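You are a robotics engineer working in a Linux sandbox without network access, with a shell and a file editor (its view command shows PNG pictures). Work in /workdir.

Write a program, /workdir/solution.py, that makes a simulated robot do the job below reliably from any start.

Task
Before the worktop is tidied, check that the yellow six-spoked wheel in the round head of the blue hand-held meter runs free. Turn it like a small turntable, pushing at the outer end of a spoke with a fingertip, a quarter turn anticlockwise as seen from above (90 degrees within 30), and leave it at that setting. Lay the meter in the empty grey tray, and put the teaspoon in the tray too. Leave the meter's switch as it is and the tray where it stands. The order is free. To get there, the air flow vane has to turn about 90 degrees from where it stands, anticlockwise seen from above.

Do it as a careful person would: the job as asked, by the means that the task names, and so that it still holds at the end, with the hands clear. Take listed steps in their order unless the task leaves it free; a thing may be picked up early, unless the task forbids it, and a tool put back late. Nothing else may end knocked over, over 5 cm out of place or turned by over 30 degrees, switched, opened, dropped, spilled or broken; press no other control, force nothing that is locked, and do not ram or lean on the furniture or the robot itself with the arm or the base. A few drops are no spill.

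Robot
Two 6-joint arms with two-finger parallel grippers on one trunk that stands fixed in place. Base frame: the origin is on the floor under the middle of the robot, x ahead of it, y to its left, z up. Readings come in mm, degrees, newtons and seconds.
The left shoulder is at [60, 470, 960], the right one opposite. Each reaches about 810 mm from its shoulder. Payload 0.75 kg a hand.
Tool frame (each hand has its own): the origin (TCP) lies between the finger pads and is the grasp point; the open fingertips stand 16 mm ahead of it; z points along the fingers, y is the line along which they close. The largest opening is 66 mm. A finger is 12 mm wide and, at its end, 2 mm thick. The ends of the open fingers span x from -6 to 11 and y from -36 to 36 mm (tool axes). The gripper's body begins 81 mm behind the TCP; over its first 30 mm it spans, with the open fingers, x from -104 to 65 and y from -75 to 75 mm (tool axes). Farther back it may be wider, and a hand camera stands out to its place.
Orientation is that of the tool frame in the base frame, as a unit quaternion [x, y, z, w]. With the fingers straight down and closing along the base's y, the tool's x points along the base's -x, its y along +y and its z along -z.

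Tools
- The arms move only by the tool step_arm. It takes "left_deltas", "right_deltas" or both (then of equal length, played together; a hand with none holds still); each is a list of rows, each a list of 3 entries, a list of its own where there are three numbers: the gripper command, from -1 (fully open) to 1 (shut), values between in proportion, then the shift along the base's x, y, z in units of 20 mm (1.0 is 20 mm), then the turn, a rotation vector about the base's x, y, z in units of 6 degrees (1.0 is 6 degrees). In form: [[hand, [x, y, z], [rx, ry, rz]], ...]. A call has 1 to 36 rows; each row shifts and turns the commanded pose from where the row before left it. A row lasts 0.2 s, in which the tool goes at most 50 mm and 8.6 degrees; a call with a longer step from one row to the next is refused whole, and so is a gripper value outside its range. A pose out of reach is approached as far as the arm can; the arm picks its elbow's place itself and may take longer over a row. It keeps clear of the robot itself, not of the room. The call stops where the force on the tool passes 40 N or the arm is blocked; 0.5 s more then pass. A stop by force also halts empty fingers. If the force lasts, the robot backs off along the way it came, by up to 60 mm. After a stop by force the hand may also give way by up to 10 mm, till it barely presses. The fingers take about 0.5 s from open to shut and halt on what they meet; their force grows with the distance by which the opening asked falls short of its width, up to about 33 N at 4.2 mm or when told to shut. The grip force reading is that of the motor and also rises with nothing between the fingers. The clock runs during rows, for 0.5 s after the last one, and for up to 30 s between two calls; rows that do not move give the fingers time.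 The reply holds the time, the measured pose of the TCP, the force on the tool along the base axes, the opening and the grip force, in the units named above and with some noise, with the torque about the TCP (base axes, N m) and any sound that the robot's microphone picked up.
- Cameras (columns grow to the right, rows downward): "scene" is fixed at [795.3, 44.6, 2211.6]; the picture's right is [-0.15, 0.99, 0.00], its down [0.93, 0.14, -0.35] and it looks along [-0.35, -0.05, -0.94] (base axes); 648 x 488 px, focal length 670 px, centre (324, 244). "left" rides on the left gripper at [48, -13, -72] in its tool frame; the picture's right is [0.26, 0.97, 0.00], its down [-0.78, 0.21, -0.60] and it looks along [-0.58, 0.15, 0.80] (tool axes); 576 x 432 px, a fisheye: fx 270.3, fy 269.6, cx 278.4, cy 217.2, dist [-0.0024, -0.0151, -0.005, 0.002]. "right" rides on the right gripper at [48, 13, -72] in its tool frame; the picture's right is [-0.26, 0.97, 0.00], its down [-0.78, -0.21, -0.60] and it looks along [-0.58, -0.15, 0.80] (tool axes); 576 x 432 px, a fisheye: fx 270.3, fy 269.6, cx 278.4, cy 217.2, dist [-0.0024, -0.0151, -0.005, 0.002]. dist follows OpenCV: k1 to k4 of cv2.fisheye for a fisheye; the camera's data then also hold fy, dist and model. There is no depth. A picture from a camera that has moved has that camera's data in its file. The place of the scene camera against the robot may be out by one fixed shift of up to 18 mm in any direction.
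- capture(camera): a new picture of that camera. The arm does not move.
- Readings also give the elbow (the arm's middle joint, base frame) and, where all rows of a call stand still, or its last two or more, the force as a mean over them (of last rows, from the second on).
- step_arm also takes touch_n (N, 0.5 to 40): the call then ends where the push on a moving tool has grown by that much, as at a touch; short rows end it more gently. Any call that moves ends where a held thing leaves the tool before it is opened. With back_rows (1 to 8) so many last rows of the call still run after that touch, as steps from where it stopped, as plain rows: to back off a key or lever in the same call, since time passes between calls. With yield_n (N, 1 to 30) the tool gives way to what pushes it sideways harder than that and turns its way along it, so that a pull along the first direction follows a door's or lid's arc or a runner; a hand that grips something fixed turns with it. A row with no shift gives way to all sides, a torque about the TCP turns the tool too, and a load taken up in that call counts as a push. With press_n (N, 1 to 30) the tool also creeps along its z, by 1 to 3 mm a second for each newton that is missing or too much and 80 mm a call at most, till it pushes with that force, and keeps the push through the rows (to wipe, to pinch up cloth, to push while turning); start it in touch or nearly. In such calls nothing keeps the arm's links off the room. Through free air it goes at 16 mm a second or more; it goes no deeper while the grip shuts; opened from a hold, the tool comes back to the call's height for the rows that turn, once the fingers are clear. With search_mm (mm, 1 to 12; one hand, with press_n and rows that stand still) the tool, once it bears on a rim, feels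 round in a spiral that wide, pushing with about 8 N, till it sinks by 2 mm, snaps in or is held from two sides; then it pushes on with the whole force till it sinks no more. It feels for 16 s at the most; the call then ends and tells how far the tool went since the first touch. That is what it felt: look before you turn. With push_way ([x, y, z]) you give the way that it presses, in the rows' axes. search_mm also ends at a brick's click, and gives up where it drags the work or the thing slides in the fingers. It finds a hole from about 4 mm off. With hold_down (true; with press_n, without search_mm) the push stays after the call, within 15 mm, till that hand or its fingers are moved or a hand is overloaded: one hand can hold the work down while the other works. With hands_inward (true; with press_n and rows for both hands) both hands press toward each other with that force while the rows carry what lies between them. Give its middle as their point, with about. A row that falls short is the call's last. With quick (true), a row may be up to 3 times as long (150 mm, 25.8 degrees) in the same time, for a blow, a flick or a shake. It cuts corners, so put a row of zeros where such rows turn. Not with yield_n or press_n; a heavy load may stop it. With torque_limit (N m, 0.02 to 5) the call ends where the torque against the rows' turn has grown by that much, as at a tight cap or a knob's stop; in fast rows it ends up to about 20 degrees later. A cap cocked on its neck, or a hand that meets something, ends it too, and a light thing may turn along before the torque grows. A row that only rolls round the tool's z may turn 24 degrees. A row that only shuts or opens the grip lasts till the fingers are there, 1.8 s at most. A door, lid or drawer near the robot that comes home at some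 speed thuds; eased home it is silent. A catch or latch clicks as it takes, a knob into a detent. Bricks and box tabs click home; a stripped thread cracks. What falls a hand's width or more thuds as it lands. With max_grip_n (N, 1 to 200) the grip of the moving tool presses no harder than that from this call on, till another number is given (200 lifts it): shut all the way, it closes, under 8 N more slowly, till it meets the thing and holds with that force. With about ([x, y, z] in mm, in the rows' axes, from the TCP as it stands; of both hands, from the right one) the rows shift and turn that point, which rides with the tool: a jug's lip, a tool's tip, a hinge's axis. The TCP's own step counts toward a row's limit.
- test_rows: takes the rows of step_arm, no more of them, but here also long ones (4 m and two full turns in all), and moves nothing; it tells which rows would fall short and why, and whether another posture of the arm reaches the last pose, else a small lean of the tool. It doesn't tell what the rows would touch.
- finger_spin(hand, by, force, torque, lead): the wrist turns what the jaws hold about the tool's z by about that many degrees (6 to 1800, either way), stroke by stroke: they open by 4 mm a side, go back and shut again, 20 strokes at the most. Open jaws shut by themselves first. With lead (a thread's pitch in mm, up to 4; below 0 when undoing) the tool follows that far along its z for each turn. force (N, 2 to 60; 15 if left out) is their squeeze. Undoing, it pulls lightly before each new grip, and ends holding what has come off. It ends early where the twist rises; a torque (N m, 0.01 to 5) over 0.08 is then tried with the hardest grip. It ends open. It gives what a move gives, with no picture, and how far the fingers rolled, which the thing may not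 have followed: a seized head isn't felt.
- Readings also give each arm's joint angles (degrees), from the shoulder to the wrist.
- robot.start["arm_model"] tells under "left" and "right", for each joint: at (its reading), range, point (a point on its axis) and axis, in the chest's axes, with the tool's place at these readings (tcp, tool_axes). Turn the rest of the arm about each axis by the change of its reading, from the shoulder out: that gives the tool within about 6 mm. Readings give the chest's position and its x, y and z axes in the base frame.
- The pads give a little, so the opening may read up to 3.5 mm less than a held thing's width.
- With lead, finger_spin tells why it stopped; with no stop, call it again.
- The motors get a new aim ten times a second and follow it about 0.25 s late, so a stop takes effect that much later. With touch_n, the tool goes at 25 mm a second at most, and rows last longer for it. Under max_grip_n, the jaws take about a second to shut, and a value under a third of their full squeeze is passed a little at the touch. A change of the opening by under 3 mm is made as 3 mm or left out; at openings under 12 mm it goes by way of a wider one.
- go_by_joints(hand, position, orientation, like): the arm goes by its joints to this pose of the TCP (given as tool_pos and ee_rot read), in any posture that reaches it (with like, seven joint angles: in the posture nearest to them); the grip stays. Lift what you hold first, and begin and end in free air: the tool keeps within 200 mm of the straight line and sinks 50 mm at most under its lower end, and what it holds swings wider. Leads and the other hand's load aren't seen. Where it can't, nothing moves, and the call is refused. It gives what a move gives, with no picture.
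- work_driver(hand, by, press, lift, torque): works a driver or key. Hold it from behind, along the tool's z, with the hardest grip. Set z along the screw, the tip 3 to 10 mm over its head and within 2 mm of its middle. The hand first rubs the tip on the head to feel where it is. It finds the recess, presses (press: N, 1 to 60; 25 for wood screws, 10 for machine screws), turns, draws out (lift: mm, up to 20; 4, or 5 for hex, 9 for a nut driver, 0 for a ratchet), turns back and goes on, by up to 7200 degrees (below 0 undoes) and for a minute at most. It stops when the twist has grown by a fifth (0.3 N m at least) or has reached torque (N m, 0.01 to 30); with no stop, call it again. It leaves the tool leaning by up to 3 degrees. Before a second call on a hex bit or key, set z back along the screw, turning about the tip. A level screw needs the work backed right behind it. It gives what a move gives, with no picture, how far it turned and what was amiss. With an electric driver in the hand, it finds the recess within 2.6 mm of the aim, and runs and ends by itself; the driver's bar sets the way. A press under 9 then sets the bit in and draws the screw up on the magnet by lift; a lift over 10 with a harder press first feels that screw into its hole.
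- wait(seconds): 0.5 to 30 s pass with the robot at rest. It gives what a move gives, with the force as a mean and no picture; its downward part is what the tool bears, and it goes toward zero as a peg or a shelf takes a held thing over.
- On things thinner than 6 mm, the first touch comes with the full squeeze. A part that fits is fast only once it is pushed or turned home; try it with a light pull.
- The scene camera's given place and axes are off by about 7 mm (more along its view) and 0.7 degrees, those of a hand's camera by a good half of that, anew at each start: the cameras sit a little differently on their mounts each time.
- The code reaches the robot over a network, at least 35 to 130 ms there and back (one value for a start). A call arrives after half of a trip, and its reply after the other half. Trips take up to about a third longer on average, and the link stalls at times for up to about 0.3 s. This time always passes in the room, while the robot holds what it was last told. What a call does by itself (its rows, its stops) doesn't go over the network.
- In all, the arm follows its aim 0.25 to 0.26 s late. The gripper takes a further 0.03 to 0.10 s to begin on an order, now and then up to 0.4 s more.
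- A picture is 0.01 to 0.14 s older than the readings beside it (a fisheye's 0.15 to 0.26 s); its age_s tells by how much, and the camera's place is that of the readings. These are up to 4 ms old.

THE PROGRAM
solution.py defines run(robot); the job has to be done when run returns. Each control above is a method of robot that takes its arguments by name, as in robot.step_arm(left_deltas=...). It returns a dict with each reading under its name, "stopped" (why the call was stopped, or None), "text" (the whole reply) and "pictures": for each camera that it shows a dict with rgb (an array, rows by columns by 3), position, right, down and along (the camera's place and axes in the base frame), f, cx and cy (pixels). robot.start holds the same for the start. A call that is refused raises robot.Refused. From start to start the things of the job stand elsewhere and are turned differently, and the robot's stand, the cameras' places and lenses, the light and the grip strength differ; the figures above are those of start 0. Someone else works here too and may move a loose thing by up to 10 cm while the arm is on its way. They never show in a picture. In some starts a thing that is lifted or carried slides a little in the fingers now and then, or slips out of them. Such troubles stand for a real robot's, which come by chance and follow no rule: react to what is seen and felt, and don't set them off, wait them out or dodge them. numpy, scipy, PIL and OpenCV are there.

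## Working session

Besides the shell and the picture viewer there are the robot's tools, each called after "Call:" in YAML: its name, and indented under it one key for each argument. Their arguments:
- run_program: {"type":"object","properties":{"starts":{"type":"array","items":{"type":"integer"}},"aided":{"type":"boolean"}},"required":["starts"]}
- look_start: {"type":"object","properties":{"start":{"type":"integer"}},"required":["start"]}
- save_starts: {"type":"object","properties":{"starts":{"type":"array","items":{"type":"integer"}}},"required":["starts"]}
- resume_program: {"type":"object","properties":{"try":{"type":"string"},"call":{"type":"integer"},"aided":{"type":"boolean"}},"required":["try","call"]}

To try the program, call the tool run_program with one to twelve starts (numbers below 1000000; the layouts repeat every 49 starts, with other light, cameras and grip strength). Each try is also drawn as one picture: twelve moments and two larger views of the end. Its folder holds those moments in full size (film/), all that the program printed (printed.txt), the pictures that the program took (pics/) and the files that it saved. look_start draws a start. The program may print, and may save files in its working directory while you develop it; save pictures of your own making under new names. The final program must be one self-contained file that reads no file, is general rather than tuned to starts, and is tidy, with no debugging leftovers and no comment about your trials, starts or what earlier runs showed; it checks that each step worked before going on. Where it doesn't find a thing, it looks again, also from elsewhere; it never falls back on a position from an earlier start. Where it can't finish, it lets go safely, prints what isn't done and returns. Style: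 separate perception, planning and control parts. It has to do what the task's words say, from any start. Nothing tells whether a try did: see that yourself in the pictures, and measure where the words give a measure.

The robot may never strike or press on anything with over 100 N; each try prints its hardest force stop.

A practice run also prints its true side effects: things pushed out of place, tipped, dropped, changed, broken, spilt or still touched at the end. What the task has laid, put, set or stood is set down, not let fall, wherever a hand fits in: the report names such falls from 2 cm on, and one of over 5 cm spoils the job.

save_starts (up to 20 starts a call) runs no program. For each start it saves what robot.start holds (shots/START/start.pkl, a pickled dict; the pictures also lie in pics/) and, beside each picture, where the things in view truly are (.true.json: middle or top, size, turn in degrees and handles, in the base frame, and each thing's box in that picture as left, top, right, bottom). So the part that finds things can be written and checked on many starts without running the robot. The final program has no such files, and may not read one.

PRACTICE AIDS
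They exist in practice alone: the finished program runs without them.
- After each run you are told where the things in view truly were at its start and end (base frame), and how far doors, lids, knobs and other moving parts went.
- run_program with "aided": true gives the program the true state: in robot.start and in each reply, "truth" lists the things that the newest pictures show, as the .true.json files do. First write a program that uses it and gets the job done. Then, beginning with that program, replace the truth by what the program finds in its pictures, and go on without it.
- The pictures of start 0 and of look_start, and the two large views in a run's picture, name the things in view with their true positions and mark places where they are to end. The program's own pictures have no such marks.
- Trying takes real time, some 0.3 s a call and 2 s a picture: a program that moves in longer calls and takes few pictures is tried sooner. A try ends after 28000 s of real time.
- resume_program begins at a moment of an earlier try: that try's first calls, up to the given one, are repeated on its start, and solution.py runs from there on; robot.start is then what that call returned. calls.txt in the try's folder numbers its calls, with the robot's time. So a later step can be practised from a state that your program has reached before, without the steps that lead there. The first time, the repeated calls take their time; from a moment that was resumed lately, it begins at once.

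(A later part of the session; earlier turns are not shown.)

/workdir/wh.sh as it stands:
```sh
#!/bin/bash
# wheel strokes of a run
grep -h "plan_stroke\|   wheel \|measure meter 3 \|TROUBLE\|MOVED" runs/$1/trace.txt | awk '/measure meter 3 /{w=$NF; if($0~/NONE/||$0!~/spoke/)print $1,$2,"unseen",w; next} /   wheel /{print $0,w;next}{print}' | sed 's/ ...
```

Call:
run_program:
  starts: [3,5,14,15,16,18]
  aided: true

```text
start 3: the program ran to its end; ended at 290 s after 198 calls; force stops 0; side effects: none; picture: runs/026_start3/film.png
truly, at the start (base frame, mm): air flow vane middle [491.0, 141.0, 925.0], turned to -0.0 degrees (shut 0.0, open 360.0); air flow meter middle [486.0, 202.0, 929.0], turned -176.0 degrees; door kit tray top [363.0, -56.0, 918.0], turned 60.0 degrees; teaspoon middle [414.0, -257.0, 922.0], turned -146.0 degrees; door kit tray middle [363.0, -56.0, 935.0], turned 60.0 degrees; air flow meter switch middle [482.0, 262.0, 956.0], turned to -0.0 degrees (shut 0.0, open 50.0); second wood screw middle [600.0, 160.0, 973.0], slid to -0.0 (shut 0.0, open 20.0); first wood screw middle [600.0, 260.0, 973.0], slid to -0.0 (shut 0.0, open 20.0); fixing rail middle [600.0, 160.0, 938.0], turned -90.0 degrees; third wood screw middle [600.0, 60.0, 953.0], slid to 20.5 (shut 0.0, open 20.0); oak knob middle [555.0, 360.0, 929.0], turned -90.0 degrees; first panel cam middle [585.0, -170.0, 933.0], turned to 0.0 degrees (shut 0.0, open 180.0); drawer side panel middle [620.0, -230.0, 924.0], turned -90.0 degrees; first standing dowel middle [660.0, -110.0, 946.0], slid to 0.0 (shut 0.0, open 11.0); cross screwdriver middle [700.0, 140.0, 929.0], turned -87.0 degrees
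truly, at the end (base frame, mm): air flow vane middle [318.0, -103.0, 929.0], turned to 91.8 degrees (shut 0.0, open 360.0); air flow meter middle [348.0, -50.0, 933.0], turned 151.0 degrees; door kit tray top [363.0, -56.0, 918.0], turned 60.0 degrees; teaspoon middle [395.0, -84.0, 926.0], turned -122.0 degrees; cabinet leg middle [580.0, 680.0, 955.0], turned -90.0 degrees; moisture meter switch middle [597.0, -526.0, 956.0], turned to -0.0 degrees (shut 0.0, open 50.0); battery pack middle [608.0, 521.0, 951.0], turned -85.0 degrees; driver battery release key middle [611.0, 463.0, 951.0], turned to -0.0 degrees (shut 0.0, open 14.0); oak knob middle [555.0, 360.0, 929.0], turned -90.0 degrees; moisture meter middle [637.0, -531.0, 929.0], turned -98.0 degrees
truly, parts that move: air flow vane turns from 0 (shut) to 360 (open) degrees: -0 at the start, -0 to 91.8 on the way, 91.8 at the end; air flow meter switch turns from 0 (shut) to 50 (open) degrees: -0 at the start, -0 to -0 on the way, -0 at the end; second wood screw slides from 0 (shut) to 20 (open) mm: -0 at the start, -0 to -0 on the way, -0 at the end; first wood screw slides from 0 (shut) to 20 (open) mm: -0 at the start, -0 to -0 on the way, -0 at the end; third wood screw slides from 0 (shut) to 20 (open) mm: 20.5 at the start, 20.5 to 20.5 on the way, 20.5 at the end; first panel cam turns from 0 (shut) to 180 (open) degrees: 0 at the start, 0 to 0 on the way, 0 at the end; first standing dowel slides from 0 (shut) to 11 (open) mm: 0 at the start, 0 to 0 on the way, 0 at the end; driver battery release key turns from 0 (shut) to 14 (open) degrees: -0 at the start, -0 to -0 on the way, -0 at the end
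Trouble: injected at -1.
Trouble: stopped in row 7 (right hand): the held thing left the tool; the commanded pose is now the measured one.
t 290 calls 198 wheel 92.0

start 5: the program ran to its end; ended at 276 s after 181 calls; force stops 0; side effects: none; picture: runs/026_start5/film.png
truly, at the start (base frame, mm): air flow vane middle [366.0, 236.0, 925.0], turned to -0.0 degrees (shut 0.0, open 360.0); air flow meter middle [388.0, 179.0, 929.0], turned 21.0 degrees; door kit tray top [390.0, -51.0, 918.0], turned 93.0 degrees; teaspoon middle [465.0, -245.0, 922.0], turned 15.0 degrees; air flow meter switch middle [410.0, 123.0, 956.0], turned to -0.0 degrees (shut 0.0, open 50.0); door kit tray middle [390.0, -51.0, 935.0], turned 93.0 degrees; second wood screw middle [650.0, 110.0, 973.0], slid to -0.0 (shut 0.0, open 20.0); first panel cam middle [635.0, -220.0, 933.0], turned to 0.0 degrees (shut 0.0, open 180.0); third wood screw middle [650.0, 10.0, 953.0], slid to 20.5 (shut 0.0, open 20.0); first wood screw middle [650.0, 210.0, 973.0], slid to -0.0 (shut 0.0, open 20.0); fixing rail middle [650.0, 110.0, 938.0], turned -90.0 degrees; oak knob middle [605.0, 310.0, 929.0], turned -90.0 degrees
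truly, at the end (base frame, mm): air flow vane middle [416.0, 11.0, 929.0], turned to 82.8 degrees (shut 0.0, open 360.0); air flow meter middle [421.0, -50.0, 933.0], turned 5.0 degrees; door kit tray top [394.0, -51.0, 918.0], turned 93.0 degrees; teaspoon middle [362.0, -46.0, 926.0], turned -88.0 degrees; moisture meter switch middle [647.0, -576.0, 956.0], turned to -0.0 degrees (shut 0.0, open 50.0)
truly, parts that move: air flow vane turns from 0 (shut) to 360 (open) degrees: -0 at the start, -0 to 85.3 on the way, 82.8 at the end; air flow meter switch turns from 0 (shut) to 50 (open) degrees: -0 at the start, -0 to -0 on the way, -0 at the end; second wood screw slides from 0 (shut) to 20 (open) mm: -0 at the start, -0 to -0 on the way, -0 at the end; first panel cam turns from 0 (shut) to 180 (open) degrees: 0 at the start, 0 to 0 on the way, 0 at the end; third wood screw slides from 0 (shut) to 20 (open) mm: 20.5 at the start, 20.5 to 20.5 on the way, 20.5 at the end; first wood screw slides from 0 (shut) to 20 (open) mm: -0 at the start, -0 to -0 on the way, -0 at the end; driver battery release key turns from 0 (shut) to 14 (open) degrees: -0 at the start, -0 to -0 on the way, -0 at the end; moisture meter switch turns from 0 (shut) to 50 (open) degrees: -0 at the start, -0 to -0 on the way, -0 at the end
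Trouble: injected at 16.
t 276 calls 181 wheel 82.4

start 14: the program ran to its end; ended at 275 s after 181 calls; force stops 0; side effects: none; picture: runs/026_start14/film.png
truly, at the start (base frame, mm): air flow vane middle [401.0, 329.0, 925.0], turned to -0.0 degrees (shut 0.0, open 360.0); air flow meter middle [456.0, 302.0, 929.0], turned 64.0 degrees; door kit tray top [394.0, -30.0, 918.0], turned 7.0 degrees; teaspoon middle [505.0, -259.0, 922.0], turned -129.0 degrees; door kit tray middle [394.0, -30.0, 935.0], turned 7.0 degrees; air flow meter switch middle [510.0, 276.0, 956.0], turned to -0.0 degrees (shut 0.0, open 50.0); second wood screw middle [650.0, 160.0, 973.0], slid to -0.0 (shut 0.0, open 20.0); first wood screw middle [650.0, 260.0, 973.0], slid to -0.0 (shut 0.0, open 20.0); fixing rail middle [650.0, 160.0, 938.0], turned -90.0 degrees; oak knob middle [605.0, 360.0, 929.0], turned -90.0 degrees; first panel cam middle [635.0, -170.0, 933.0], turned to 0.0 degrees (shut 0.0, open 180.0)
truly, at the end (base frame, mm): air flow vane middle [460.0, -6.0, 929.0], turned to 91.9 degrees (shut 0.0, open 360.0); air flow meter middle [399.0, -11.0, 933.0], turned -86.0 degrees; door kit tray top [402.0, -27.0, 918.0], turned 5.0 degrees; teaspoon middle [414.0, -66.0, 926.0], turned 5.0 degrees; moisture meter switch middle [647.0, -526.0, 956.0], turned to -0.0 degrees (shut 0.0, open 50.0); cabinet leg middle [630.0, 680.0, 955.0], turned -90.0 degrees
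truly, parts that move: air flow vane turns from 0 (shut) to 360 (open) degrees: -0 at the start, -0 to 91.9 on the way, 91.9 at the end; air flow meter switch turns from 0 (shut) to 50 (open) degrees: -0 at the start, -0 to -0 on the way, -0 at the end; second wood screw slides from 0 (shut) to 20 (open) mm: -0 at the start, -0 to -0 on the way, -0 at the end; first wood screw slides from 0 (shut) to 20 (open) mm: -0 at the start, -0 to -0 on the way, -0 at the end; first panel cam turns from 0 (shut) to 180 (open) degrees: 0 at the start, 0 to 0 on the way, 0 at the end; moisture meter switch turns from 0 (shut) to 50 (open) degrees: -0 at the start, -0 to -0 on the way, -0 at the end; driver battery release key turns from 0 (shut) to 14 (open) degrees: -0 at the start, -0 to -0 on the way, -0 at the end; cordless driver trigger slides from 0 (shut) to 7 (open) mm: -0 at the start, -0 to -0 on the way, -0 at the end
Trouble: injected at -20.
t 275 calls 181 wheel 92.0

start 15: the program ran to its end; ended at 357 s after 244 calls; force stops 0; side effects: none; picture: runs/026_start15/film.png
truly, at the start (base frame, mm): air flow vane middle [401.0, 229.0, 925.0], turned to -0.0 degrees (shut 0.0, open 360.0); air flow meter middle [402.0, 290.0, 929.0], turned 178.0 degrees; door kit tray top [373.0, -52.0, 918.0], turned 0.0 degrees; teaspoon middle [479.0, -276.0, 922.0], turned 124.0 degrees; door kit tray middle [373.0, -52.0, 935.0], turned 0.0 degrees; air flow meter switch middle [404.0, 350.0, 956.0], turned to -0.0 degrees (shut 0.0, open 50.0); first wood screw middle [600.0, 210.0, 973.0], slid to -0.0 (shut 0.0, open 20.0); second wood screw middle [600.0, 110.0, 973.0], slid to -0.0 (shut 0.0, open 20.0); oak knob middle [555.0, 310.0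, 929.0], turned -90.0 degrees; fixing rail middle [600.0, 110.0, 938.0], turned -90.0 degrees; first panel cam middle [585.0, -220.0, 933.0], turned to 0.0 degrees (shut 0.0, open 180.0); driver battery release key middle [611.0, 413.0, 951.0], turned to -0.0 degrees (shut 0.0, open 14.0); first standing dowel middle [660.0, -160.0, 946.0], slid to 0.0 (shut 0.0, open 11.0); cross screwdriver middle [700.0, 90.0, 929.0], turned -87.0 degrees; drawer side panel middle [620.0, -280.0, 924.0], turned -90.0 degrees; battery pack middle [608.0, 471.0, 951.0], turned -85.0 degrees
truly, at the end (base frame, mm): air flow vane middle [441.0, -37.0, 929.0], turned to 95.4 degrees (shut 0.0, open 360.0); air flow meter middle [380.0, -36.0, 933.0], turned -91.0 degrees; door kit tray top [375.0, -53.0, 918.0], turned 0.0 degrees; teaspoon middle [370.0, -101.0, 926.0], turned -162.0 degrees; cabinet leg middle [580.0, 630.0, 955.0], turned -90.0 degrees; moisture meter switch middle [597.0, -576.0, 956.0], turned to -0.0 degrees (shut 0.0, open 50.0); driver battery release key middle [611.0, 413.0, 951.0], turned to -0.0 degrees (shut 0.0, open 14.0); moisture meter middle [637.0, -581.0, 929.0], turned -98.0 degrees; screw carton middle [600.0, 750.0, 942.0], turned -82.0 degrees; oak knob middle [555.0, 310.0, 929.0], turned -90.0 degrees
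truly, parts that move: air flow vane turns from 0 (shut) to 360 (open) degrees: -0 at the start, -0 to 95.4 on the way, 95.4 at the end; air flow meter switch turns from 0 (shut) to 50 (open) degrees: -0 at the start, -0 to -0 on the way, -0 at the end; first wood screw slides from 0 (shut) to 20 (open) mm: -0 at the start, -0 to -0 on the way, -0 at the end; second wood screw slides from 0 (shut) to 20 (open) mm: -0 at the start, -0 to -0 on the way, -0 at the end; first panel cam turns from 0 (shut) to 180 (open) degrees: 0 at the start, 0 to 0 on the way, 0 at the end; driver battery release key turns from 0 (shut) to 14 (open) degrees: -0 at the start, -0 to -0 on the way, -0 at the end; first standing dowel slides from 0 (shut) to 11 (open) mm: 0 at the start, 0 to 0 on the way, 0 at the end; moisture meter switch turns from 0 (shut) to 50 (open) degrees: -0 at the start, -0 to -0 on the way, -0 at the end
Trouble: injected at 1.
Trouble: stopped in row 6 (right hand): the held thing left the tool; the commanded pose is now the measured one.
Trouble: stopped in row 6 (right hand): the held thing left the tool; the commanded pose is now the measured one.
t 357 calls 244 wheel 95.9

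start 16: the program ran to its end; ended at 262 s after 173 calls; force stops 0; side effects: none; picture: runs/026_start16/film.png
truly, at the start (base frame, mm): air flow vane middle [319.0, 181.0, 925.0], turned to -0.0 degrees (shut 0.0, open 360.0); air flow meter middle [378.0, 198.0, 929.0], turned 106.0 degrees; door kit tray top [369.0, 6.0, 918.0], turned -157.0 degrees; teaspoon middle [430.0, -287.0, 922.0], turned -63.0 degrees; air flow meter switch middle [436.0, 214.0, 956.0], turned to -0.0 degrees (shut 0.0, open 50.0); door kit tray middle [369.0, 6.0, 935.0], turned -157.0 degrees; first wood screw middle [600.0, 210.0, 973.0], slid to -0.0 (shut 0.0, open 20.0); second wood screw middle [600.0, 110.0, 973.0], slid to -0.0 (shut 0.0, open 20.0); oak knob middle [555.0, 310.0, 929.0], turned -90.0 degrees; fixing rail middle [600.0, 110.0, 938.0], turned -90.0 degrees; third wood screw middle [600.0, 10.0, 953.0], slid to 20.5 (shut 0.0, open 20.0); first panel cam middle [585.0, -220.0, 933.0], turned to 0.0 degrees (shut 0.0, open 180.0); driver battery release key middle [611.0, 413.0, 951.0], turned to -0.0 degrees (shut 0.0, open 14.0); first standing dowel middle [660.0, -160.0, 946.0], slid to 0.0 (shut 0.0, open 11.0); cross screwdriver middle [700.0, 90.0, 929.0], turned -87.0 degrees; drawer side panel middle [620.0, -280.0, 924.0], turned -90.0 degrees
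truly, at the end (base frame, mm): air flow vane middle [305.0, 2.0, 929.0], turned to 101.3 degrees (shut 0.0, open 360.0); air flow meter middle [361.0, 27.0, 933.0], turned 114.0 degrees; door kit tray top [369.0, 6.0, 918.0], turned -157.0 degrees; teaspoon middle [390.0, -23.0, 926.0], turned 23.0 degrees; moisture meter switch middle [597.0, -576.0, 956.0], turned to -0.0 degrees (shut 0.0, open 50.0); battery pack middle [608.0, 471.0, 951.0], turned -85.0 degrees; driver battery release key middle [611.0, 413.0, 951.0], turned to -0.0 degrees (shut 0.0, open 14.0); moisture meter middle [637.0, -581.0, 929.0], turned -98.0 degrees; oak knob middle [555.0, 310.0, 929.0], turned -90.0 degrees
truly, parts that move: air flow vane turns from 0 (shut) to 360 (open) degrees: -0 at the start, -0 to 101.3 on the way, 101.3 at the end; air flow meter switch turns from 0 (shut) to 50 (open) degrees: -0 at the start, -0 to -0 on the way, -0 at the end; first wood screw slides from 0 (shut) to 20 (open) mm: -0 at the start, -0 to -0 on the way, -0 at the end; second wood screw slides from 0 (shut) to 20 (open) mm: -0 at the start, -0 to -0 on the way, -0 at the end; third wood screw slides from 0 (shut) to 20 (open) mm: 20.5 at the start, 20.5 to 20.5 on the way, 20.5 at the end; first panel cam turns from 0 (shut) to 180 (open) degrees: 0 at the start, 0 to 0 on the way, 0 at the end; driver battery release key turns from 0 (shut) to 14 (open) degrees: -0 at the start, -0 to -0 on the way, -0 at the end; first standing dowel slides from 0 (shut) to 11 (open) mm: 0 at the start, 0 to 0 on the way, 0 at the end
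Trouble: injected at 10.
t 262 calls 173 wheel 101.4

start 18: the program ran to its end; ended at 365 s after 290 calls; force stops 0; side effects: none; picture: runs/026_start18/film.png
truly, at the start (base frame, mm): air flow vane middle [451.0, 212.0, 925.0], turned to -0.0 degrees (shut 0.0, open 360.0); air flow meter middle [397.0, 241.0, 929.0], turned -119.0 degrees; door kit tray top [400.0, -11.0, 918.0], turned -177.0 degrees; teaspoon middle [317.0, -200.0, 922.0], turned 50.0 degrees; air flow meter switch middle [345.0, 270.0, 956.0], turned to -0.0 degrees (shut 0.0, open 50.0); door kit tray middle [400.0, -11.0, 935.0], turned -177.0 degrees; first wood screw middle [600.0, 210.0, 973.0], slid to -0.0 (shut 0.0, open 20.0); second wood screw middle [600.0, 110.0, 973.0], slid to -0.0 (shut 0.0, open 20.0); oak knob middle [555.0, 310.0, 929.0], turned -90.0 degrees; fixing rail middle [600.0, 110.0, 938.0], turned -90.0 degrees; first panel cam middle [585.0, -220.0, 933.0], turned to 0.0 degrees (shut 0.0, open 180.0); first standing dowel middle [660.0, -160.0, 946.0], slid to 0.0 (shut 0.0, open 11.0); driver battery release key middle [611.0, 414.0, 951.0], turned to -0.0 degrees (shut 0.0, open 14.0); drawer side panel middle [620.0, -280.0, 924.0], turned -90.0 degrees; cross screwdriver middle [700.0, 90.0, 929.0], turned -87.0 degrees
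truly, at the end (base frame, mm): air flow vane middle [458.0, 31.0, 947.0], turned to 104.0 degrees (shut 0.0, open 360.0); air flow meter middle [397.0, 24.0, 947.0], turned 2.0 degrees; door kit tray top [400.0, -11.0, 918.0], turned -177.0 degrees; teaspoon middle [402.0, -48.0, 926.0], turned -178.0 degrees; moisture meter switch middle [597.0, -575.0, 956.0], turned to -0.0 degrees (shut 0.0, open 50.0); moisture meter middle [638.0, -581.0, 929.0], turned -98.0 degrees; oak knob middle [555.0, 310.0, 929.0], turned -90.0 degrees
truly, parts that move: air flow vane turns from 0 (shut) to 360 (open) degrees: -0 at the start, -0 to 158.8 on the way, 104 at the end; air flow meter switch turns from 0 (shut) to 50 (open) degrees: -0 at the start, -0 to -0 on the way, 0 at the end; first wood screw slides from 0 (shut) to 20 (open) mm: -0 at the start, -0 to -0 on the way, -0 at the end; second wood screw slides from 0 (shut) to 20 (open) mm: -0 at the start, -0 to -0 on the way, -0 at the end; first panel cam turns from 0 (shut) to 180 (open) degrees: 0 at the start, 0 to 0 on the way, 0 at the end; first standing dowel slides from 0 (shut) to 11 (open) mm: 0 at the start, 0 to 0 on the way, 0 at the end; driver battery release key turns from 0 (shut) to 14 (open) degrees: -0 at the start, -0 to -0 on the way, -0 at the end; cordless driver trigger slides from 0 (shut) to 7 (open) mm: -0 at the start, -0 to -0 on the way, -0 at the end
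Trouble: the wheel did not follow the fingertip.
Trouble: the wheel did not follow the fingertip.
Trouble: the wheel did not follow the fingertip.
Trouble: injected at -22.
Trouble: the meter has rolled over.
Trouble: the teaspoon was lost from sight.
t 365 calls 290 wheel 103.7
```

```bash
cd /workdir && grep -v " search \|carry_to " runs/026_start18/trace.txt | sed -n '1,/TROUBLE injected/p' | grep "wheel\|plan_stroke\|TROUBLE\|NONE" | sed 's/np.float64//g; s/  */ /g; s/\(\.[0-9]\)[0-9]*/\1/g' | cut -c1-150; ./wh.sh 026_start18 | head -70
```

```text
 15.2 #7 turn_wheel
 19.9 #9 plan_stroke Stroke(side='left', finger=1, pitch=(22.0), start=(4.9), end=(103.0))
 29.5 #15 wheel 0.2 tip r16.6 a8 z33.3 F[ 4.6 -1.4 6.2]
 31.1 #17 wheel 0.1 tip r15.9 a4 z13.9 F[-0.2 0.4 4.9]
 32.5 #19 wheel 0.2 tip r15.7 a-1 z4.1 F[-0.5 0.6 3.7]
 33.8 #21 wheel 0.1 tip r16.4 a-2 z8.6 F[ 5.2 -3.9 -6. ]
 35.2 #23 wheel 0.0 tip r16.7 a5 z3.5 F[-0.2 -0.1 3.1]
 36.6 #25 wheel 0.0 tip r15.5 a5 z-0.5 F[11.7 -4.6 8.9]
 38.2 #27 wheel 3.3 tip r17.9 a22 z4.5 F[18.8 -9. 0.7]
 39.7 #29 wheel 3.2 tip r15.7 a28 z1.9 F[17.8 -8.5 0.9]
 41.3 #31 wheel 15.3 tip r16.5 a42 z1.8 F[17.5 -7.3 1.9]
 42.9 #33 wheel 26.8 tip r16.4 a54 z1.8 F[16.6 -5.7 1.5]
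 44.5 #35 wheel 38.5 tip r16.4 a66 z1.7 F[14.6 -7.6 3.3]
 46.0 #37 wheel 50.4 tip r16.4 a77 z1.7 F[13.9 -8.1 4.1]
 47.6 #39 wheel 62.3 tip r16.4 a89 z1.6 F[12.7 -6.1 5.2]
 49.2 #41 wheel 75.3 tip r16.3 a102 z1.6 F[13. -4.7 3.1]
 50.8 #43 wheel 79.7 tip r16.3 a106 z1.4 F[-8.8 9.4 11.2]
 52.4 #45 wheel 92.7 tip r16.2 a119 z1.7 F[ 3. -1.1 -2.5]
 54.4 #47 wheel 110.0 tip r16.9 a129 z13.3 F[ 0.3 0.9 -9.9]
 63.5 #53 turn_wheel
 68.2 #55 plan_stroke Stroke(side='left', finger=-1, pitch=(22.0), start=(-70.6), end=(-102.9))
 75.0 #60 wheel 114.0 tip r14.2 a-67 z31.6 F[ 1. -1.5 6.1]
 76.6 #62 wheel 114.2 tip r14.7 a-73 z14.2 F[ 1.4 -2.3 5.8]
 77.9 #64 wheel 114.1 tip r16.4 a-72 z6.0 F[ 2. -1.3 7.3]
 79.5 #66 wheel 114.0 tip r16.3 a-72 z-0.1 F[ 4.6 -3.6 6.8]
 81.1 #68 wheel 128.2 tip r15.6 a-76 z2.6 F[ 12.8 -11.3 0.3]
 82.7 #70 wheel 139.7 tip r16.0 a-92 z4.3 F[ 12.5 -11.7 0.4]
 84.2 #72 wheel 139.8 tip r15.9 a-101 z6.9 F[ 0. -0.3 -9. ]
 86.2 #74 wheel 139.8 tip r17.2 a-99 z27.1 F[-0.1 0.5 -8.8]
 91.5 #78 TROUBLE the wheel did not follow the fingertip
 94.6 #80 turn_wheel
 99.3 #82 plan_stroke Stroke(side='left', finger=-1, pitch=(22.0), start=(-44.9), end=(-102.9))
106.7 #87 wheel 139.8 tip r16.1 a-39 z33.1 F[ 1.7 -2.5 6.8]
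108.3 #89 wheel 139.8 tip r13.8 a-44 z14.6 F[ 1.6 -1.2 5.5]
109.7 #91 wheel 139.6 tip r15.7 a-47 z10.9 F[-11.7 11.9 -3.4]
111.0 #93 wheel 139.7 tip r17.7 a-45 z8.6 F[ 1. -3.1 5.7]
112.4 #95 wheel 139.6 tip r15.0 a-40 z5.1 F[ 2.2 -2.3 6.2]
114.0 #97 wheel 139.7 tip r15.8 a-45 z4.7 F[ 4. -3.8 2.9]
115.4 #99 wheel 139.5 tip r15.7 a-47 z1.8 F[ 2.4 -2.3 6. ]
117.0 #101 wheel 139.7 tip r16.3 a-57 z4.7 F[ 12.9 -13.8 -0.3]
118.6 #103 wheel 139.7 tip r15.8 a-68 z2.0 F[ 12.4 -12.8 -0.9]
120.2 #105 wheel 139.8 tip r14.5 a-78 z2.5 F[ 13.1 -11.4 0.1]
121.7 #107 wheel 139.6 tip r15.8 a-92 z2.5 F[ 12.3 -12.4 -0.8]
123.3 #109 wheel 139.4 tip r15.8 a-99 z5.3 F[-0.4 -0.2 -8.7]
125.3 #111 wheel 139.3 tip r16.1 a-94 z26.4 F[-0.5 0.3 -8.9]
130.6 #115 TROUBLE the wheel did not follow the fingertip
133.9 #117 turn_wheel
138.8 #119 plan_stroke Stroke(side='left', finger=-1, pitch=(22.0), start=(-45.4), end=(-102.9))
146.4 #124 wheel 139.2 tip r15.1 a-44 z32.7 F[ 2.4 -3.1 5.8]
147.9 #126 wheel 139.3 tip r15.6 a-45 z14.7 F[ 2.6 -2.4 5.7]
149.3 #128 wheel 139.2 tip r15.5 a-43 z6.1 F[ 1.8 -1.4 7. ]
150.9 #130 wheel 139.2 tip r14.7 a-45 z0.2 F[ 2. -2.9 6.1]
152.5 #132 wheel 153.7 tip r17.5 a-56 z3.4 F[ 10.9 -12.6 -0.2]
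154.1 #134 wheel 158.6 tip r14.8 a-67 z3.0 F[ 12. -11.8 -0.3]
155.7 #136 wheel 158.6 tip r16.5 a-81 z2.8 F[ 12.4 -13.4 0. ]
157.3 #138 wheel 158.6 tip r16.3 a-83 z7.3 F[-1.2 0.4 -8.5]
159.2 #140 wheel 158.7 tip r16.5 a-85 z26.2 F[ 0.3 -1.3 -9.3]
164.7 #144 TROUBLE the wheel did not follow the fingertip
168.0 #146 turn_wheel
172.8 #148 plan_stroke Stroke(side='left', finger=-1, pitch=(22.0), start=(-26.2), end=(-102.9))
181.5 #154 wheel 158.5 tip r15.7 a-29 z31.9 F[ 1.8 -3.1 5.5]
183.1 #156 wheel 158.5 tip r15.6 a-22 z15.1 F[-0.4 0.3 5.1]
184.5 #158 wheel 158.6 tip r14.5 a-22 z6.2 F[ 2.6 -1.8 6.7]
185.9 #160 wheel 158.5 tip r13.2 a-28 z3.1 F[-13.1 12.2 -1.5]
187.3 #162 wheel 158.4 tip r17.1 a-27 z9.6 F[ 0.2 -1. -6.2]
188.7 #164 wheel 158.4 tip r17.9 a-27 z3.5 F[-0.3 -1.1 3.5]
190.0 #166 wheel 158.5 tip r17.0 a-28 z-0.3 F[ 2. -3.1 6.3]
191.6 #168 wheel 158.5 tip r17.8 a-36 z5.4 F[ 13.1 -14.7 0.4]
193.2 #170 wheel 158.3 tip r15.1 a-47 z2.5 F[ 10.6 -11.9 -1.6]
194.8 #172 wheel 153.3 tip r15.2 a-63 z1.7 F[ 13. -14. -0.4]
196.3 #174 wheel 145.0 tip r15.4 a-72 z1.7 F[ 12.2 -12.7 0.7]
197.9 #176 wheel 128.7 tip r15.5 a-87 z2.0 F[ 12.9 -11.4 -0.4]
199.5 #178 wheel 125.8 tip r16.4 a-95 z1.8 F[ 13.5 -10.9 0.4]
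201.1 #180 wheel 114.7 tip r15.7 a-107 z2.1 F[11.8 -9.7 -2.1]
202.7 #182 wheel 104.0 tip r14.1 a-117 z4.7 F[-1.3 0. -8.8]
204.6 #184 wheel 103.8 tip r15.1 a-110 z24.7 F[ 2.4 -2.5 -7.5]
253.9 #215 TROUBLE injected at -22
 19.9 #9 plan_stroke Stroke(side='left', finger=1, pitch=(22.0), start=(4.9), end=(103.0))
 29.5 #15 wheel 0.2 tip r16.6 a8 z33.3 F[ 4.6 -1.4 6.2] 
 31.1 #17 wheel 0.1 tip r15.9 a4 z13.9 F[-0.2 0.4 4.9] w-0.0
 32.5 #19 wheel 0.2 tip r15.7 a-1 z4.1 F[-0.5 0.6 3.7] w-0.0
 33.8 #21 wheel 0.1 tip r16.4 a-2 z8.6 F[ 5.2 -3.9 -6. ] w-0.0
 35.2 #23 wheel 0.0 tip r16.7 a5 z3.5 F[-0.2 -0.1 3.1] w-0.0
 36.6 #25 wheel 0.0 tip r15.5 a5 z-0.5 F[11.7 -4.6 8.9] w0.5
 38.2 #27 wheel 3.3 tip r17.9 a22 z4.5 F[18.8 -9. 0.7] w3.2
 39.7 #29 wheel 3.2 tip r15.7 a28 z1.9 F[17.8 -8.5 0.9] w3.5
 41.3 #31 wheel 15.3 tip r16.5 a42 z1.8 F[17.5 -7.3 1.9] w15.4
 42.9 #33 wheel 26.8 tip r16.4 a54 z1.8 F[16.6 -5.7 1.5] w28.4
 44.5 #35 wheel 38.5 tip r16.4 a66 z1.7 F[14.6 -7.6 3.3] w38.6
 46.0 #37 wheel 50.4 tip r16.4 a77 z1.7 F[13.9 -8.1 4.1] w50.4
 47.6 #39 wheel 62.3 tip r16.4 a89 z1.6 F[12.7 -6.1 5.2] w62.2
 49.2 #41 wheel 75.3 tip r16.3 a102 z1.6 F[13. -4.7 3.1] w76.1
 50.8 #43 wheel 79.7 tip r16.3 a106 z1.4 F[-8.8 9.4 11.2] w80.0
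 52.4 #45 wheel 92.7 tip r16.2 a119 z1.7 F[ 3. -1.1 -2.5] w93.2
 54.4 #47 wheel 110.0 tip r16.9 a129 z13.3 F[ 0.3 0.9 -9.9] w112.2
 68.2 #55 plan_stroke Stroke(side='left', finger=-1, pitch=(22.0), start=(-70.6), end=(-102.9))
 75.0 #60 wheel 114.0 tip r14.2 a-67 z31.6 F[ 1. -1.5 6.1] w112.2
 76.6 #62 wheel 114.2 tip r14.7 a-73 z14.2 F[ 1.4 -2.3 5.8] w114.3
 77.9 #64 wheel 114.1 tip r16.4 a-72 z6.0 F[ 2. -1.3 7.3] w114.3
 79.5 #66 wheel 114.0 tip r16.3 a-72 z-0.1 F[ 4.6 -3.6 6.8] w114.9
 81.1 #68 wheel 128.2 tip r15.6 a-76 z2.6 F[ 12.8 -11.3 0.3] w132.3
 82.7 #70 wheel 139.7 tip r16.0 a-92 z4.3 F[ 12.5 -11.7 0.4] w140.0
 84.2 #72 wheel 139.8 tip r15.9 a-101 z6.9 F[ 0. -0.3 -9. ] w140.0
 86.2 #74 wheel 139.8 tip r17.2 a-99 z27.1 F[-0.1 0.5 -8.8] w140.0
 91.5 #78 TROUBLE the wheel did not follow the fingertip
 99.3 #82 plan_stroke Stroke(side='left', finger=-1, pitch=(22.0), start=(-44.9), end=(-102.9))
106.7 #87 wheel 139.8 tip r16.1 a-39 z33.1 F[ 1.7 -2.5 6.8] w140.0
108.3 #89 wheel 139.8 tip r13.8 a-44 z14.6 F[ 1.6 -1.2 5.5] w140.0
109.7 #91 wheel 139.6 tip r15.7 a-47 z10.9 F[-11.7 11.9 -3.4] w140.0
111.0 #93 wheel 139.7 tip r17.7 a-45 z8.6 F[ 1. -3.1 5.7] w140.0
112.4 #95 wheel 139.6 tip r15.0 a-40 z5.1 F[ 2.2 -2.3 6.2] w140.0
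114.0 #97 wheel 139.7 tip r15.8 a-45 z4.7 F[ 4. -3.8 2.9] w140.0
115.4 #99 wheel 139.5 tip r15.7 a-47 z1.8 F[ 2.4 -2.3 6. ] w140.0
117.0 #101 wheel 139.7 tip r16.3 a-57 z4.7 F[ 12.9 -13.8 -0.3] w140.0
118.6 #103 wheel 139.7 tip r15.8 a-68 z2.0 F[ 12.4 -12.8 -0.9] w140.0
120.2 #105 wheel 139.8 tip r14.5 a-78 z2.5 F[ 13.1 -11.4 0.1] w140.0
121.7 #107 wheel 139.6 tip r15.8 a-92 z2.5 F[ 12.3 -12.4 -0.8] w139.5
123.3 #109 wheel 139.4 tip r15.8 a-99 z5.3 F[-0.4 -0.2 -8.7] w139.5
125.3 #111 wheel 139.3 tip r16.1 a-94 z26.4 F[-0.5 0.3 -8.9] w139.5
130.6 #115 TROUBLE the wheel did not follow the fingertip
138.8 #119 plan_stroke Stroke(side='left', finger=-1, pitch=(22.0), start=(-45.4), end=(-102.9))
146.4 #124 wheel 139.2 tip r15.1 a-44 z32.7 F[ 2.4 -3.1 5.8] w139.5
147.9 #126 wheel 139.3 tip r15.6 a-45 z14.7 F[ 2.6 -2.4 5.7] w139.5
149.3 #128 wheel 139.2 tip r15.5 a-43 z6.1 F[ 1.8 -1.4 7. ] w139.5
150.9 #130 wheel 139.2 tip r14.7 a-45 z0.2 F[ 2. -2.9 6.1] w139.5
152.5 #132 wheel 153.7 tip r17.5 a-56 z3.4 F[ 10.9 -12.6 -0.2] w156.4
154.1 #134 wheel 158.6 tip r14.8 a-67 z3.0 F[ 12. -11.8 -0.3] w158.8
155.7 #136 wheel 158.6 tip r16.5 a-81 z2.8 F[ 12.4 -13.4 0. ] w158.8
157.3 #138 wheel 158.6 tip r16.3 a-83 z7.3 F[-1.2 0.4 -8.5] w158.8
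159.2 #140 wheel 158.7 tip r16.5 a-85 z26.2 F[ 0.3 -1.3 -9.3] w158.8
164.7 #144 TROUBLE the wheel did not follow the fingertip
172.8 #148 plan_stroke Stroke(side='left', finger=-1, pitch=(22.0), start=(-26.2), end=(-102.9))
181.5 #154 wheel 158.5 tip r15.7 a-29 z31.9 F[ 1.8 -3.1 5.5] w158.8
183.1 #156 wheel 158.5 tip r15.6 a-22 z15.1 F[-0.4 0.3 5.1] w158.8
184.5 #158 wheel 158.6 tip r14.5 a-22 z6.2 F[ 2.6 -1.8 6.7] w158.8
185.9 #160 wheel 158.5 tip r13.2 a-28 z3.1 F[-13.1 12.2 -1.5] w158.8
187.3 #162 wheel 158.4 tip r17.1 a-27 z9.6 F[ 0.2 -1. -6.2] w158.8
```

View /workdir/runs/026_start18/film.png

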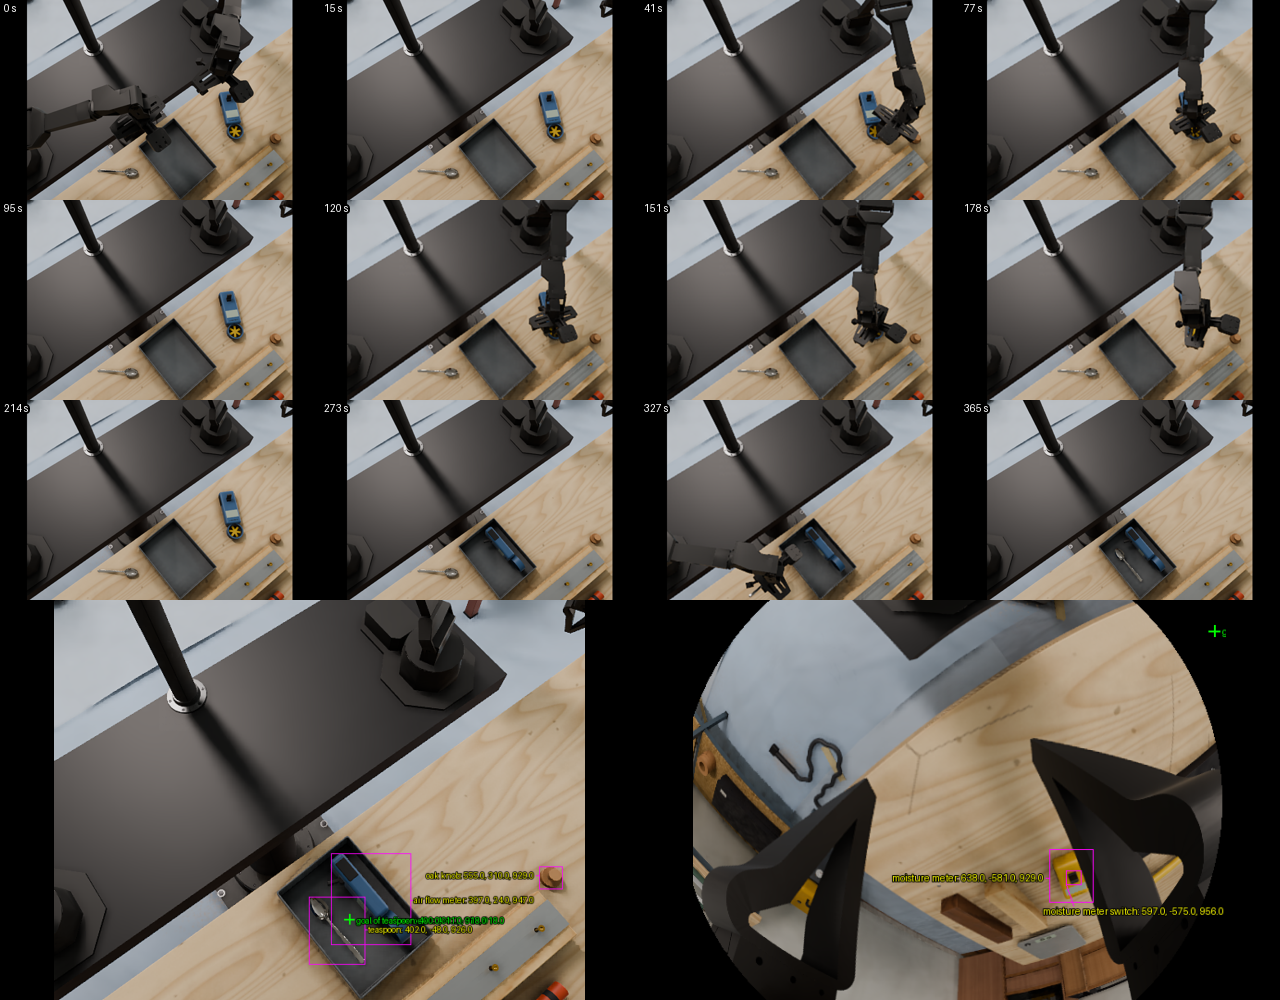

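```bash
cd /workdir && for r in runs/0{18,22,23,24,25,26}_start*; do echo -n "$(basename $r | sed 's/_start/:/') "; grep -c plan_stroke $r/trace.txt | tr '\n' ' '; grep "   wheel " $r/trace.txt | awk '{print $4}' | tail -4 | tr '\n' ' '; echo; done; cat an4.py
```

```text
018:10 1 81.7 84.4 83.3 84.1 
018:11 1 73.8 91.1 97.1 97.9 
018:14 1 70.6 88.8 91.7 91.6 
018:15 1 73.9 85.1 96.7 97.0 
018:16 2 71.5 85.1 87.2 87.1 
018:18 1 71.0 73.4 86.4 96.0 
018:19 1 73.7 87.6 88.9 88.8 
018:4 2 80.2 89.3 89.2 89.1 
018:5 1 71.3 86.0 89.0 88.9 
018:9 1 70.5 70.9 93.9 105.2 
022:0 1 77.3 87.6 88.5 88.0 
022:1 1 76.9 86.7 87.1 87.4 
022:17 1 79.4 89.7 94.6 94.8 
022:2 1 70.6 86.5 87.7 89.4 
022:20 1 81.8 91.6 91.8 91.7 
022:21 1 77.1 90.1 97.4 96.2 
022:22 1 67.4 87.6 91.8 92.1 
022:25 2 66.1 85.4 89.9 90.9 
022:3 1 80.9 91.2 89.8 89.9 
022:6 1 80.9 87.6 91.0 91.2 
023:23 1 75.8 87.0 89.6 89.4 
023:24 3 96.8 93.4 90.7 90.7 
023:26 1 80.1 85.7 95.6 102.6 
023:27 1 77.1 87.3 87.1 87.2 
023:28 2 96.8 86.6 87.1 87.2 
023:29 1 69.3 85.3 85.1 85.1 
023:30 1 75.5 86.7 87.3 87.1 
023:31 2 67.5 75.7 85.5 85.9 
023:32 1 74.6 86.8 85.3 85.3 
023:33 1 83.0 89.4 89.4 89.5 
024:20 1 78.9 89.6 90.9 90.9 
024:3 1 77.4 87.2 92.0 92.0 
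024:33 1 77.5 85.2 87.1 87.3 
025:1 1 72.8 84.6 84.8 85.2 
025:2 1 82.7 86.0 91.4 92.2 
025:3 1 76.1 85.9 85.8 85.6 
025:4 1 74.5 84.8 85.3 85.2 
025:5 1 78.7 86.0 83.0 83.1 
025:9 1 76.6 83.2 95.6 104.4 
026:14 1 82.0 86.5 91.5 91.5 
026:15 1 77.7 85.7 93.0 96.0 
026:16 1 74.3 85.3 96.7 101.2 
026:18 5 125.8 114.7 104.0 103.8 
026:3 1 75.6 90.0 91.8 91.9 
026:5 1 79.6 84.9 82.8 82.7 
import glob,re,sys,numpy as np
R=[]
for r in sorted(sum((glob.glob('runs/%s_start*'%a) for a in sys.argv[1:]),[])):
    txt=open(r+'/trace.txt').read().replace('np.float64','')
    for part in txt.split('plan_stroke')[1:]:
        head=part.split('\n')[0];part=re.split(r'survey|TROUBLE',part)[0]
        k=re.search(r"side='(\w+)', finger=(-?\d), pitch=\(?(-?[\d.]+)\)?, start=\((-?[\d.]+)\), end=\((-?[\d.]+)",head)
        W=[(float(m[2]),'spoke' in m[1]) for m in re.finditer(r'measure meter 3 (.*) w(-?[\d.]+)\n',part)]
        tips=re.findall(r'tip r([\d.]+) a(-?\d+) z(-?[\d.]+) F\[(.*)\]',part)
        if len(W)<5:continue
        w=np.array([x[0] for x in W]);way=np.sign(float(k[5])-float(k[4]));d=np.diff(w)*way
        R.append((d[-2]+d[-1],r[5:],k[1][0],k[2],k[3][:5],'%.0f'%float(k[5]),'maxstep %.0f min %.0f lift %.0f %.0f'%(d[:-2].max(),d[:-2].min(),d[-2],d[-1]),'unseen',sum(not x[1] for x in W),[t[:3] for t in tips[-3:-1]],tips[-3][3] if len(tips)>2 else ''))
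print(len(R),np.percentile([x[0] for x in R],[0,25,50,75,90,100]))
for x in sorted(R,reverse=True)[:14]:print(*x[1:])
print('largest steps',sorted([int(x[6].split()[1]) for x in R])[-10:],'back',sorted([int(x[6].split()[3]) for x in R])[:6],'unseen',sorted(x[8] for x in R)[-8:])
for x in sorted(R,key=lambda x:-int(x[6].split()[1]))[:5]:print(*x[1:8])
```

```bash
cd /workdir && python an4.py 018 022 023 024 025 026 | cut -c1-190; for s in 018_start16 018_start4 022_start25 023_start24 023_start28 023_start31; do echo == $s; grep "   wheel \|plan_stroke\|TROUBLE" runs/$s/trace.txt | sed 's/np.float64//g; s/  */ /g; s/\(\.[0-9]\)[0-9]*/\1/g' | awk '/plan_stroke|TROUBLE/{printf "\n%s\n",$0;next}{printf "[%s %s %s] ",$4,$7,$8}' | cut -c1-420; echo; done
```

```text
56 [-16.2   -0.     2.1    7.6   22.25  34.3 ]
018_start9 l 1 22.0 103 maxstep 21 min -1 lift 26 8 unseen 0 [('16.1', '101', '1.7'), ('16.3', '116', '2.3')] -8.7  8.   8.1
023_start24 l 1 22.0 103 maxstep 10 min 0 lift 20 14 unseen 0 [('16.0', '112', '1.6'), ('14.9', '122', '3.0')] 14.6 -8.8 -0.5
026_start18 l 1 22.0 103 maxstep 14 min 0 lift 13 19 unseen 0 [('16.3', '106', '1.4'), ('16.2', '119', '1.7')] -8.8  9.4 11.2
023_start28 l 1 22.0 103 maxstep 26 min 0 lift 19 9 unseen 0 [('16.5', '98', '-0.8'), ('16.8', '105', '1.8')] 14.7 -8.   0.1
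018_start18 l 1 22.0 103 maxstep 19 min -1 lift 13 11 unseen 0 [('15.9', '111', '1.4'), ('16.4', '124', '1.9')] -11.9   8.   12.1
022_start25 l 1 15.0 110 maxstep 14 min -0 lift 19 4 unseen 0 [('16.1', '118', '1.6'), ('16.1', '131', '3.4')] 12.6 -3.3 -1.3
025_start9 l 1 22.0 103 maxstep 17 min -0 lift 13 8 unseen 0 [('16.3', '107', '1.7'), ('16.5', '119', '2.1')] -9.7  7.7  9.4
023_start26 l 1 22.0 103 maxstep 24 min 0 lift 12 4 unseen 0 [('15.5', '97', '-0.2'), ('15.1', '102', '2.0')] 16.3 -9.3 -0.7
023_start24 l 1 15.0 109 maxstep 24 min 0 lift 10 6 unseen 0 [('15.9', '117', '0.1'), ('15.8', '126', '0.9')]  20.7 -12.1   0.8
026_start16 l -1 -22.0 43 maxstep 16 min 0 lift 14 2 unseen 0 [('16.2', '30', '-0.7'), ('14.6', '34', '6.7')] -12.8  13.7   0.3
018_start15 l 1 22.0 103 maxstep 18 min -0 lift 12 0 unseen 0 [('15.6', '104', '2.0'), ('15.0', '115', '2.3')] 12.4 -5.8  6.6
023_start31 l 1 22.0 43 maxstep 8 min -6 lift 10 0 unseen 0 [('15.8', '52', '2.0'), ('16.3', '58', '5.7')] 12.6 -7.4 -3.3
026_start15 l 1 22.0 103 maxstep 15 min 0 lift 8 1 unseen 0 [('16.4', '97', '-0.8'), ('15.3', '100', '0.4')] 15.5 -6.4  1.7
023_start31 l 1 22.0 103 maxstep 16 min -5 lift 9 0 unseen 0 [('16.2', '104', '1.7'), ('17.2', '112', '2.0')] -15.4  14.7   5.5
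largest steps [22, 24, 24, 25, 26, 27, 29, 34, 36, 36] back [-17, -17, -11, -6, -5, -4] unseen [0, 0, 0, 0, 0, 0, 0, 0]
023_start33 l 1 22.0 43 maxstep 36 min -1 lift 0 0 unseen
024_start3 l -1 25.0 24 maxstep 36 min 0 lift 5 0 unseen
026_start3 l -1 25.0 24 maxstep 34 min 0 lift 2 0 unseen
022_start22 l 1 22.0 43 maxstep 29 min -3 lift -0 0 unseen
022_start3 l -1 25.0 24 maxstep 27 min 0 lift -1 0 unseen
== 018_start16

143.5 #83 plan_stroke Stroke(side='left', finger=-1, pitch=(-0.0), start=(59.9), end=(113.4))
[0.2 a66 z31.3] [0.3 a60 z13.9] [0.2 a62 z5.4] [0.2 a54 z4.7] [6.6 a76 z1.7] [18.9 a91 z1.5] [35.0 a107 z1.4] [50.6 a123 z1.3] [48.9 a121 z1.3] [46.0 a119 z1.4] [45.1 a118 z19.0] 
189.2 #119 plan_stroke Stroke(side='left', finger=1, pitch=(15.0), start=(50.0), end=(103.0))
[45.2 a51 z37.4] [45.2 a52 z10.1] [45.1 a50 z16.5] [45.0 a51 z3.8] [43.9 a50 z-0.1] [57.1 a64 z-0.4] [71.5 a79 z-0.4] [85.1 a93 z-0.5] [87.2 a99 z3.9] [87.1 a101 z23.3] 
242.7 #160 TROUBLE the teaspoon was lost from sight

== 018_start4

 23.6 #11 plan_stroke Stroke(side='left', finger=-1, pitch=(-22.0), start=(-55.0), end=(42.9))
[0.1 a-59 z28.0] [0.3 a-57 z13.2] [0.3 a-54 z5.4] [0.4 a-48 z1.5] [11.2 a-37 z1.7] [23.4 a-25 z1.8] [38.5 a-10 z1.7] [57.3 a9 z1.8] [73.4 a25 z1.6] [87.0 a39 z1.6] [76.1 a36 z4.1] [70.6 a38 z22.3] 
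 72.1 #48 plan_stroke Stroke(side='left', finger=-1, pitch=(-22.0), start=(-44.9), end=(-17.0))
[70.3 a-52 z26.4] [70.4 a-46 z14.4] [70.4 a-44 z6.7] [70.6 a-44 z0.0] [80.2 a-35 z-1.0] [89.3 a-26 z-0.8] [89.2 a-22 z7.4] [89.1 a-21 z27.2] 
195.0 #129 TROUBLE the teaspoon was lost from sight

== 022_start25

 25.2 #11 plan_stroke Stroke(side='left', finger=1, pitch=(15.0), start=(64.9), end=(109.5))
[-0.1 a67 z39.6] [0.1 a66 z9.1] [-0.0 a67 z14.2] [-0.1 a65 z16.2] [0.0 a59 z5.6] [-0.3 a65 z0.2] [0.8 a78 z3.9] [13.5 a95 z1.8] [27.4 a108 z1.7] [37.5 a118 z1.6] [54.4 a131 z3.4] [61.0 a130 z20.2] 
 69.2 #47 plan_stroke Stroke(side='left', finger=1, pitch=(22.0), start=(65.8), end=(103.0))
[61.1 a71 z32.9] [61.4 a66 z14.1] [61.2 a66 z6.3] [59.3 a67 z-0.8] [55.0 a80 z2.4] [66.1 a95 z1.8] [85.4 a115 z1.8] [89.9 a120 z1.9] [90.9 a120 z21.2] 
274.4 #187 TROUBLE the hand met something too soon

329.1 #220 TROUBLE stopped in row 7 (left hand): the held thing left the tool; the commanded pose is now the measured one

== 023_start24

 25.2 #11 plan_stroke Stroke(side='left', finger=1, pitch=(15.0), start=(64.8), end=(109.3))
[0.0 a63 z36.4] [0.1 a65 z9.6] [0.1 a73 z11.5] [0.2 a60 z16.2] [0.2 a65 z16.5] [0.2 a65 z6.6] [0.3 a69 z-0.3] [8.1 a81 z0.8] [23.3 a91 z-0.2] [48.7 a110 z0.5] [51.7 a117 z0.1] [60.0 a126 z0.9] [67.9 a122 z21.8] 
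 71.2 #50 plan_stroke Stroke(side='left', finger=1, pitch=(22.0), start=(72.6), end=(102.8))
[65.6 a73 z35.9] [67.7 a74 z10.8] [67.7 a80 z10.2] [67.8 a72 z16.6] [68.0 a69 z6.7] [68.0 a68 z8.6] [67.7 a75 z3.3] [67.8 a77 z2.6] [67.8 a68 z2.3] [67.9 a86 z5.7] [73.6 a103 z1.8] [83.2 a112 z1.6] [99.9 a122 z3.0] [117.3 a121 z21.7] 
108.0 #86 TROUBLE the wheel did not follow the fingertip

118.2 #91 plan_stroke Stroke(side='left', finger=-1, pitch=(22.0), start=(-68.0), end=(-103.1))
[117.2 a-71 z28.0] [117.1 a-70 z14.6] [117.0 a-69 z5.6] [117.1 a-68 z-0.2] [103.4 a-86 z-1.2] [96.8 a-93 z-1.1] [93.4 a-97 z-0.9] [90.7 a-95 z5.2] [90.7 a-95 z24.9] 

== 023_start28

 22.8 #9 plan_stroke Stroke(side='left', finger=1, pitch=(22.0), start=(4.6), end=(103.1))
[-0.0 a7 z34.3] [-0.0 a4 z13.3] [-0.1 a1 z5.7] [1.6 a6 z0.3] [5.8 a20 z1.4] [15.6 a27 z-0.0] [40.8 a51 z-0.0] [51.2 a64 z-0.6] [63.8 a76 z-0.7] [80.7 a92 z-0.8] [86.6 a98 z-0.8] [102.5 a105 z1.8] [115.2 a103 z21.8] 
 68.7 #46 plan_stroke Stroke(side='left', finger=-1, pitch=(22.0), start=(-70.0), end=(-102.8))
[114.8 a-70 z30.4] [114.7 a-72 z12.8] [114.7 a-69 z6.5] [114.7 a-69 z0.6] [103.6 a-86 z-1.1] [96.8 a-94 z-1.2] [86.6 a-101 z-0.2] [87.1 a-103 z3.0] [87.2 a-106 z23.6] 

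== 023_start31

 25.0 #11 plan_stroke Stroke(side='left', finger=1, pitch=(22.0), start=(4.9), end=(103.0))
[0.2 a-3 z39.5] [-0.0 a7 z25.4] [0.0 a8 z12.7] [0.0 a5 z7.4] [-0.8 a1 z0.6] [-6.1 a19 z4.8] [-6.0 a36 z2.1] [5.8 a49 z2.0] [19.3 a64 z1.8] [34.7 a79 z1.9] [47.2 a92 z1.7] [58.8 a104 z1.7] [67.1 a112 z2.0] [68.1 a113 z18.9] 
 75.1 #52 plan_stroke Stroke(side='left', finger=1, pitch=(22.0), start=(13.1), end=(43.0))
[68.3 a7 z32.4] [68.1 a12 z14.5] [68.2 a16 z7.0] [64.3 a14 z-0.2] [61.8 a21 z5.3] [67.5 a43 z2.1] [75.7 a52 z2.0] [85.5 a58 z5.7] [85.9 a59 z24.1] 
```

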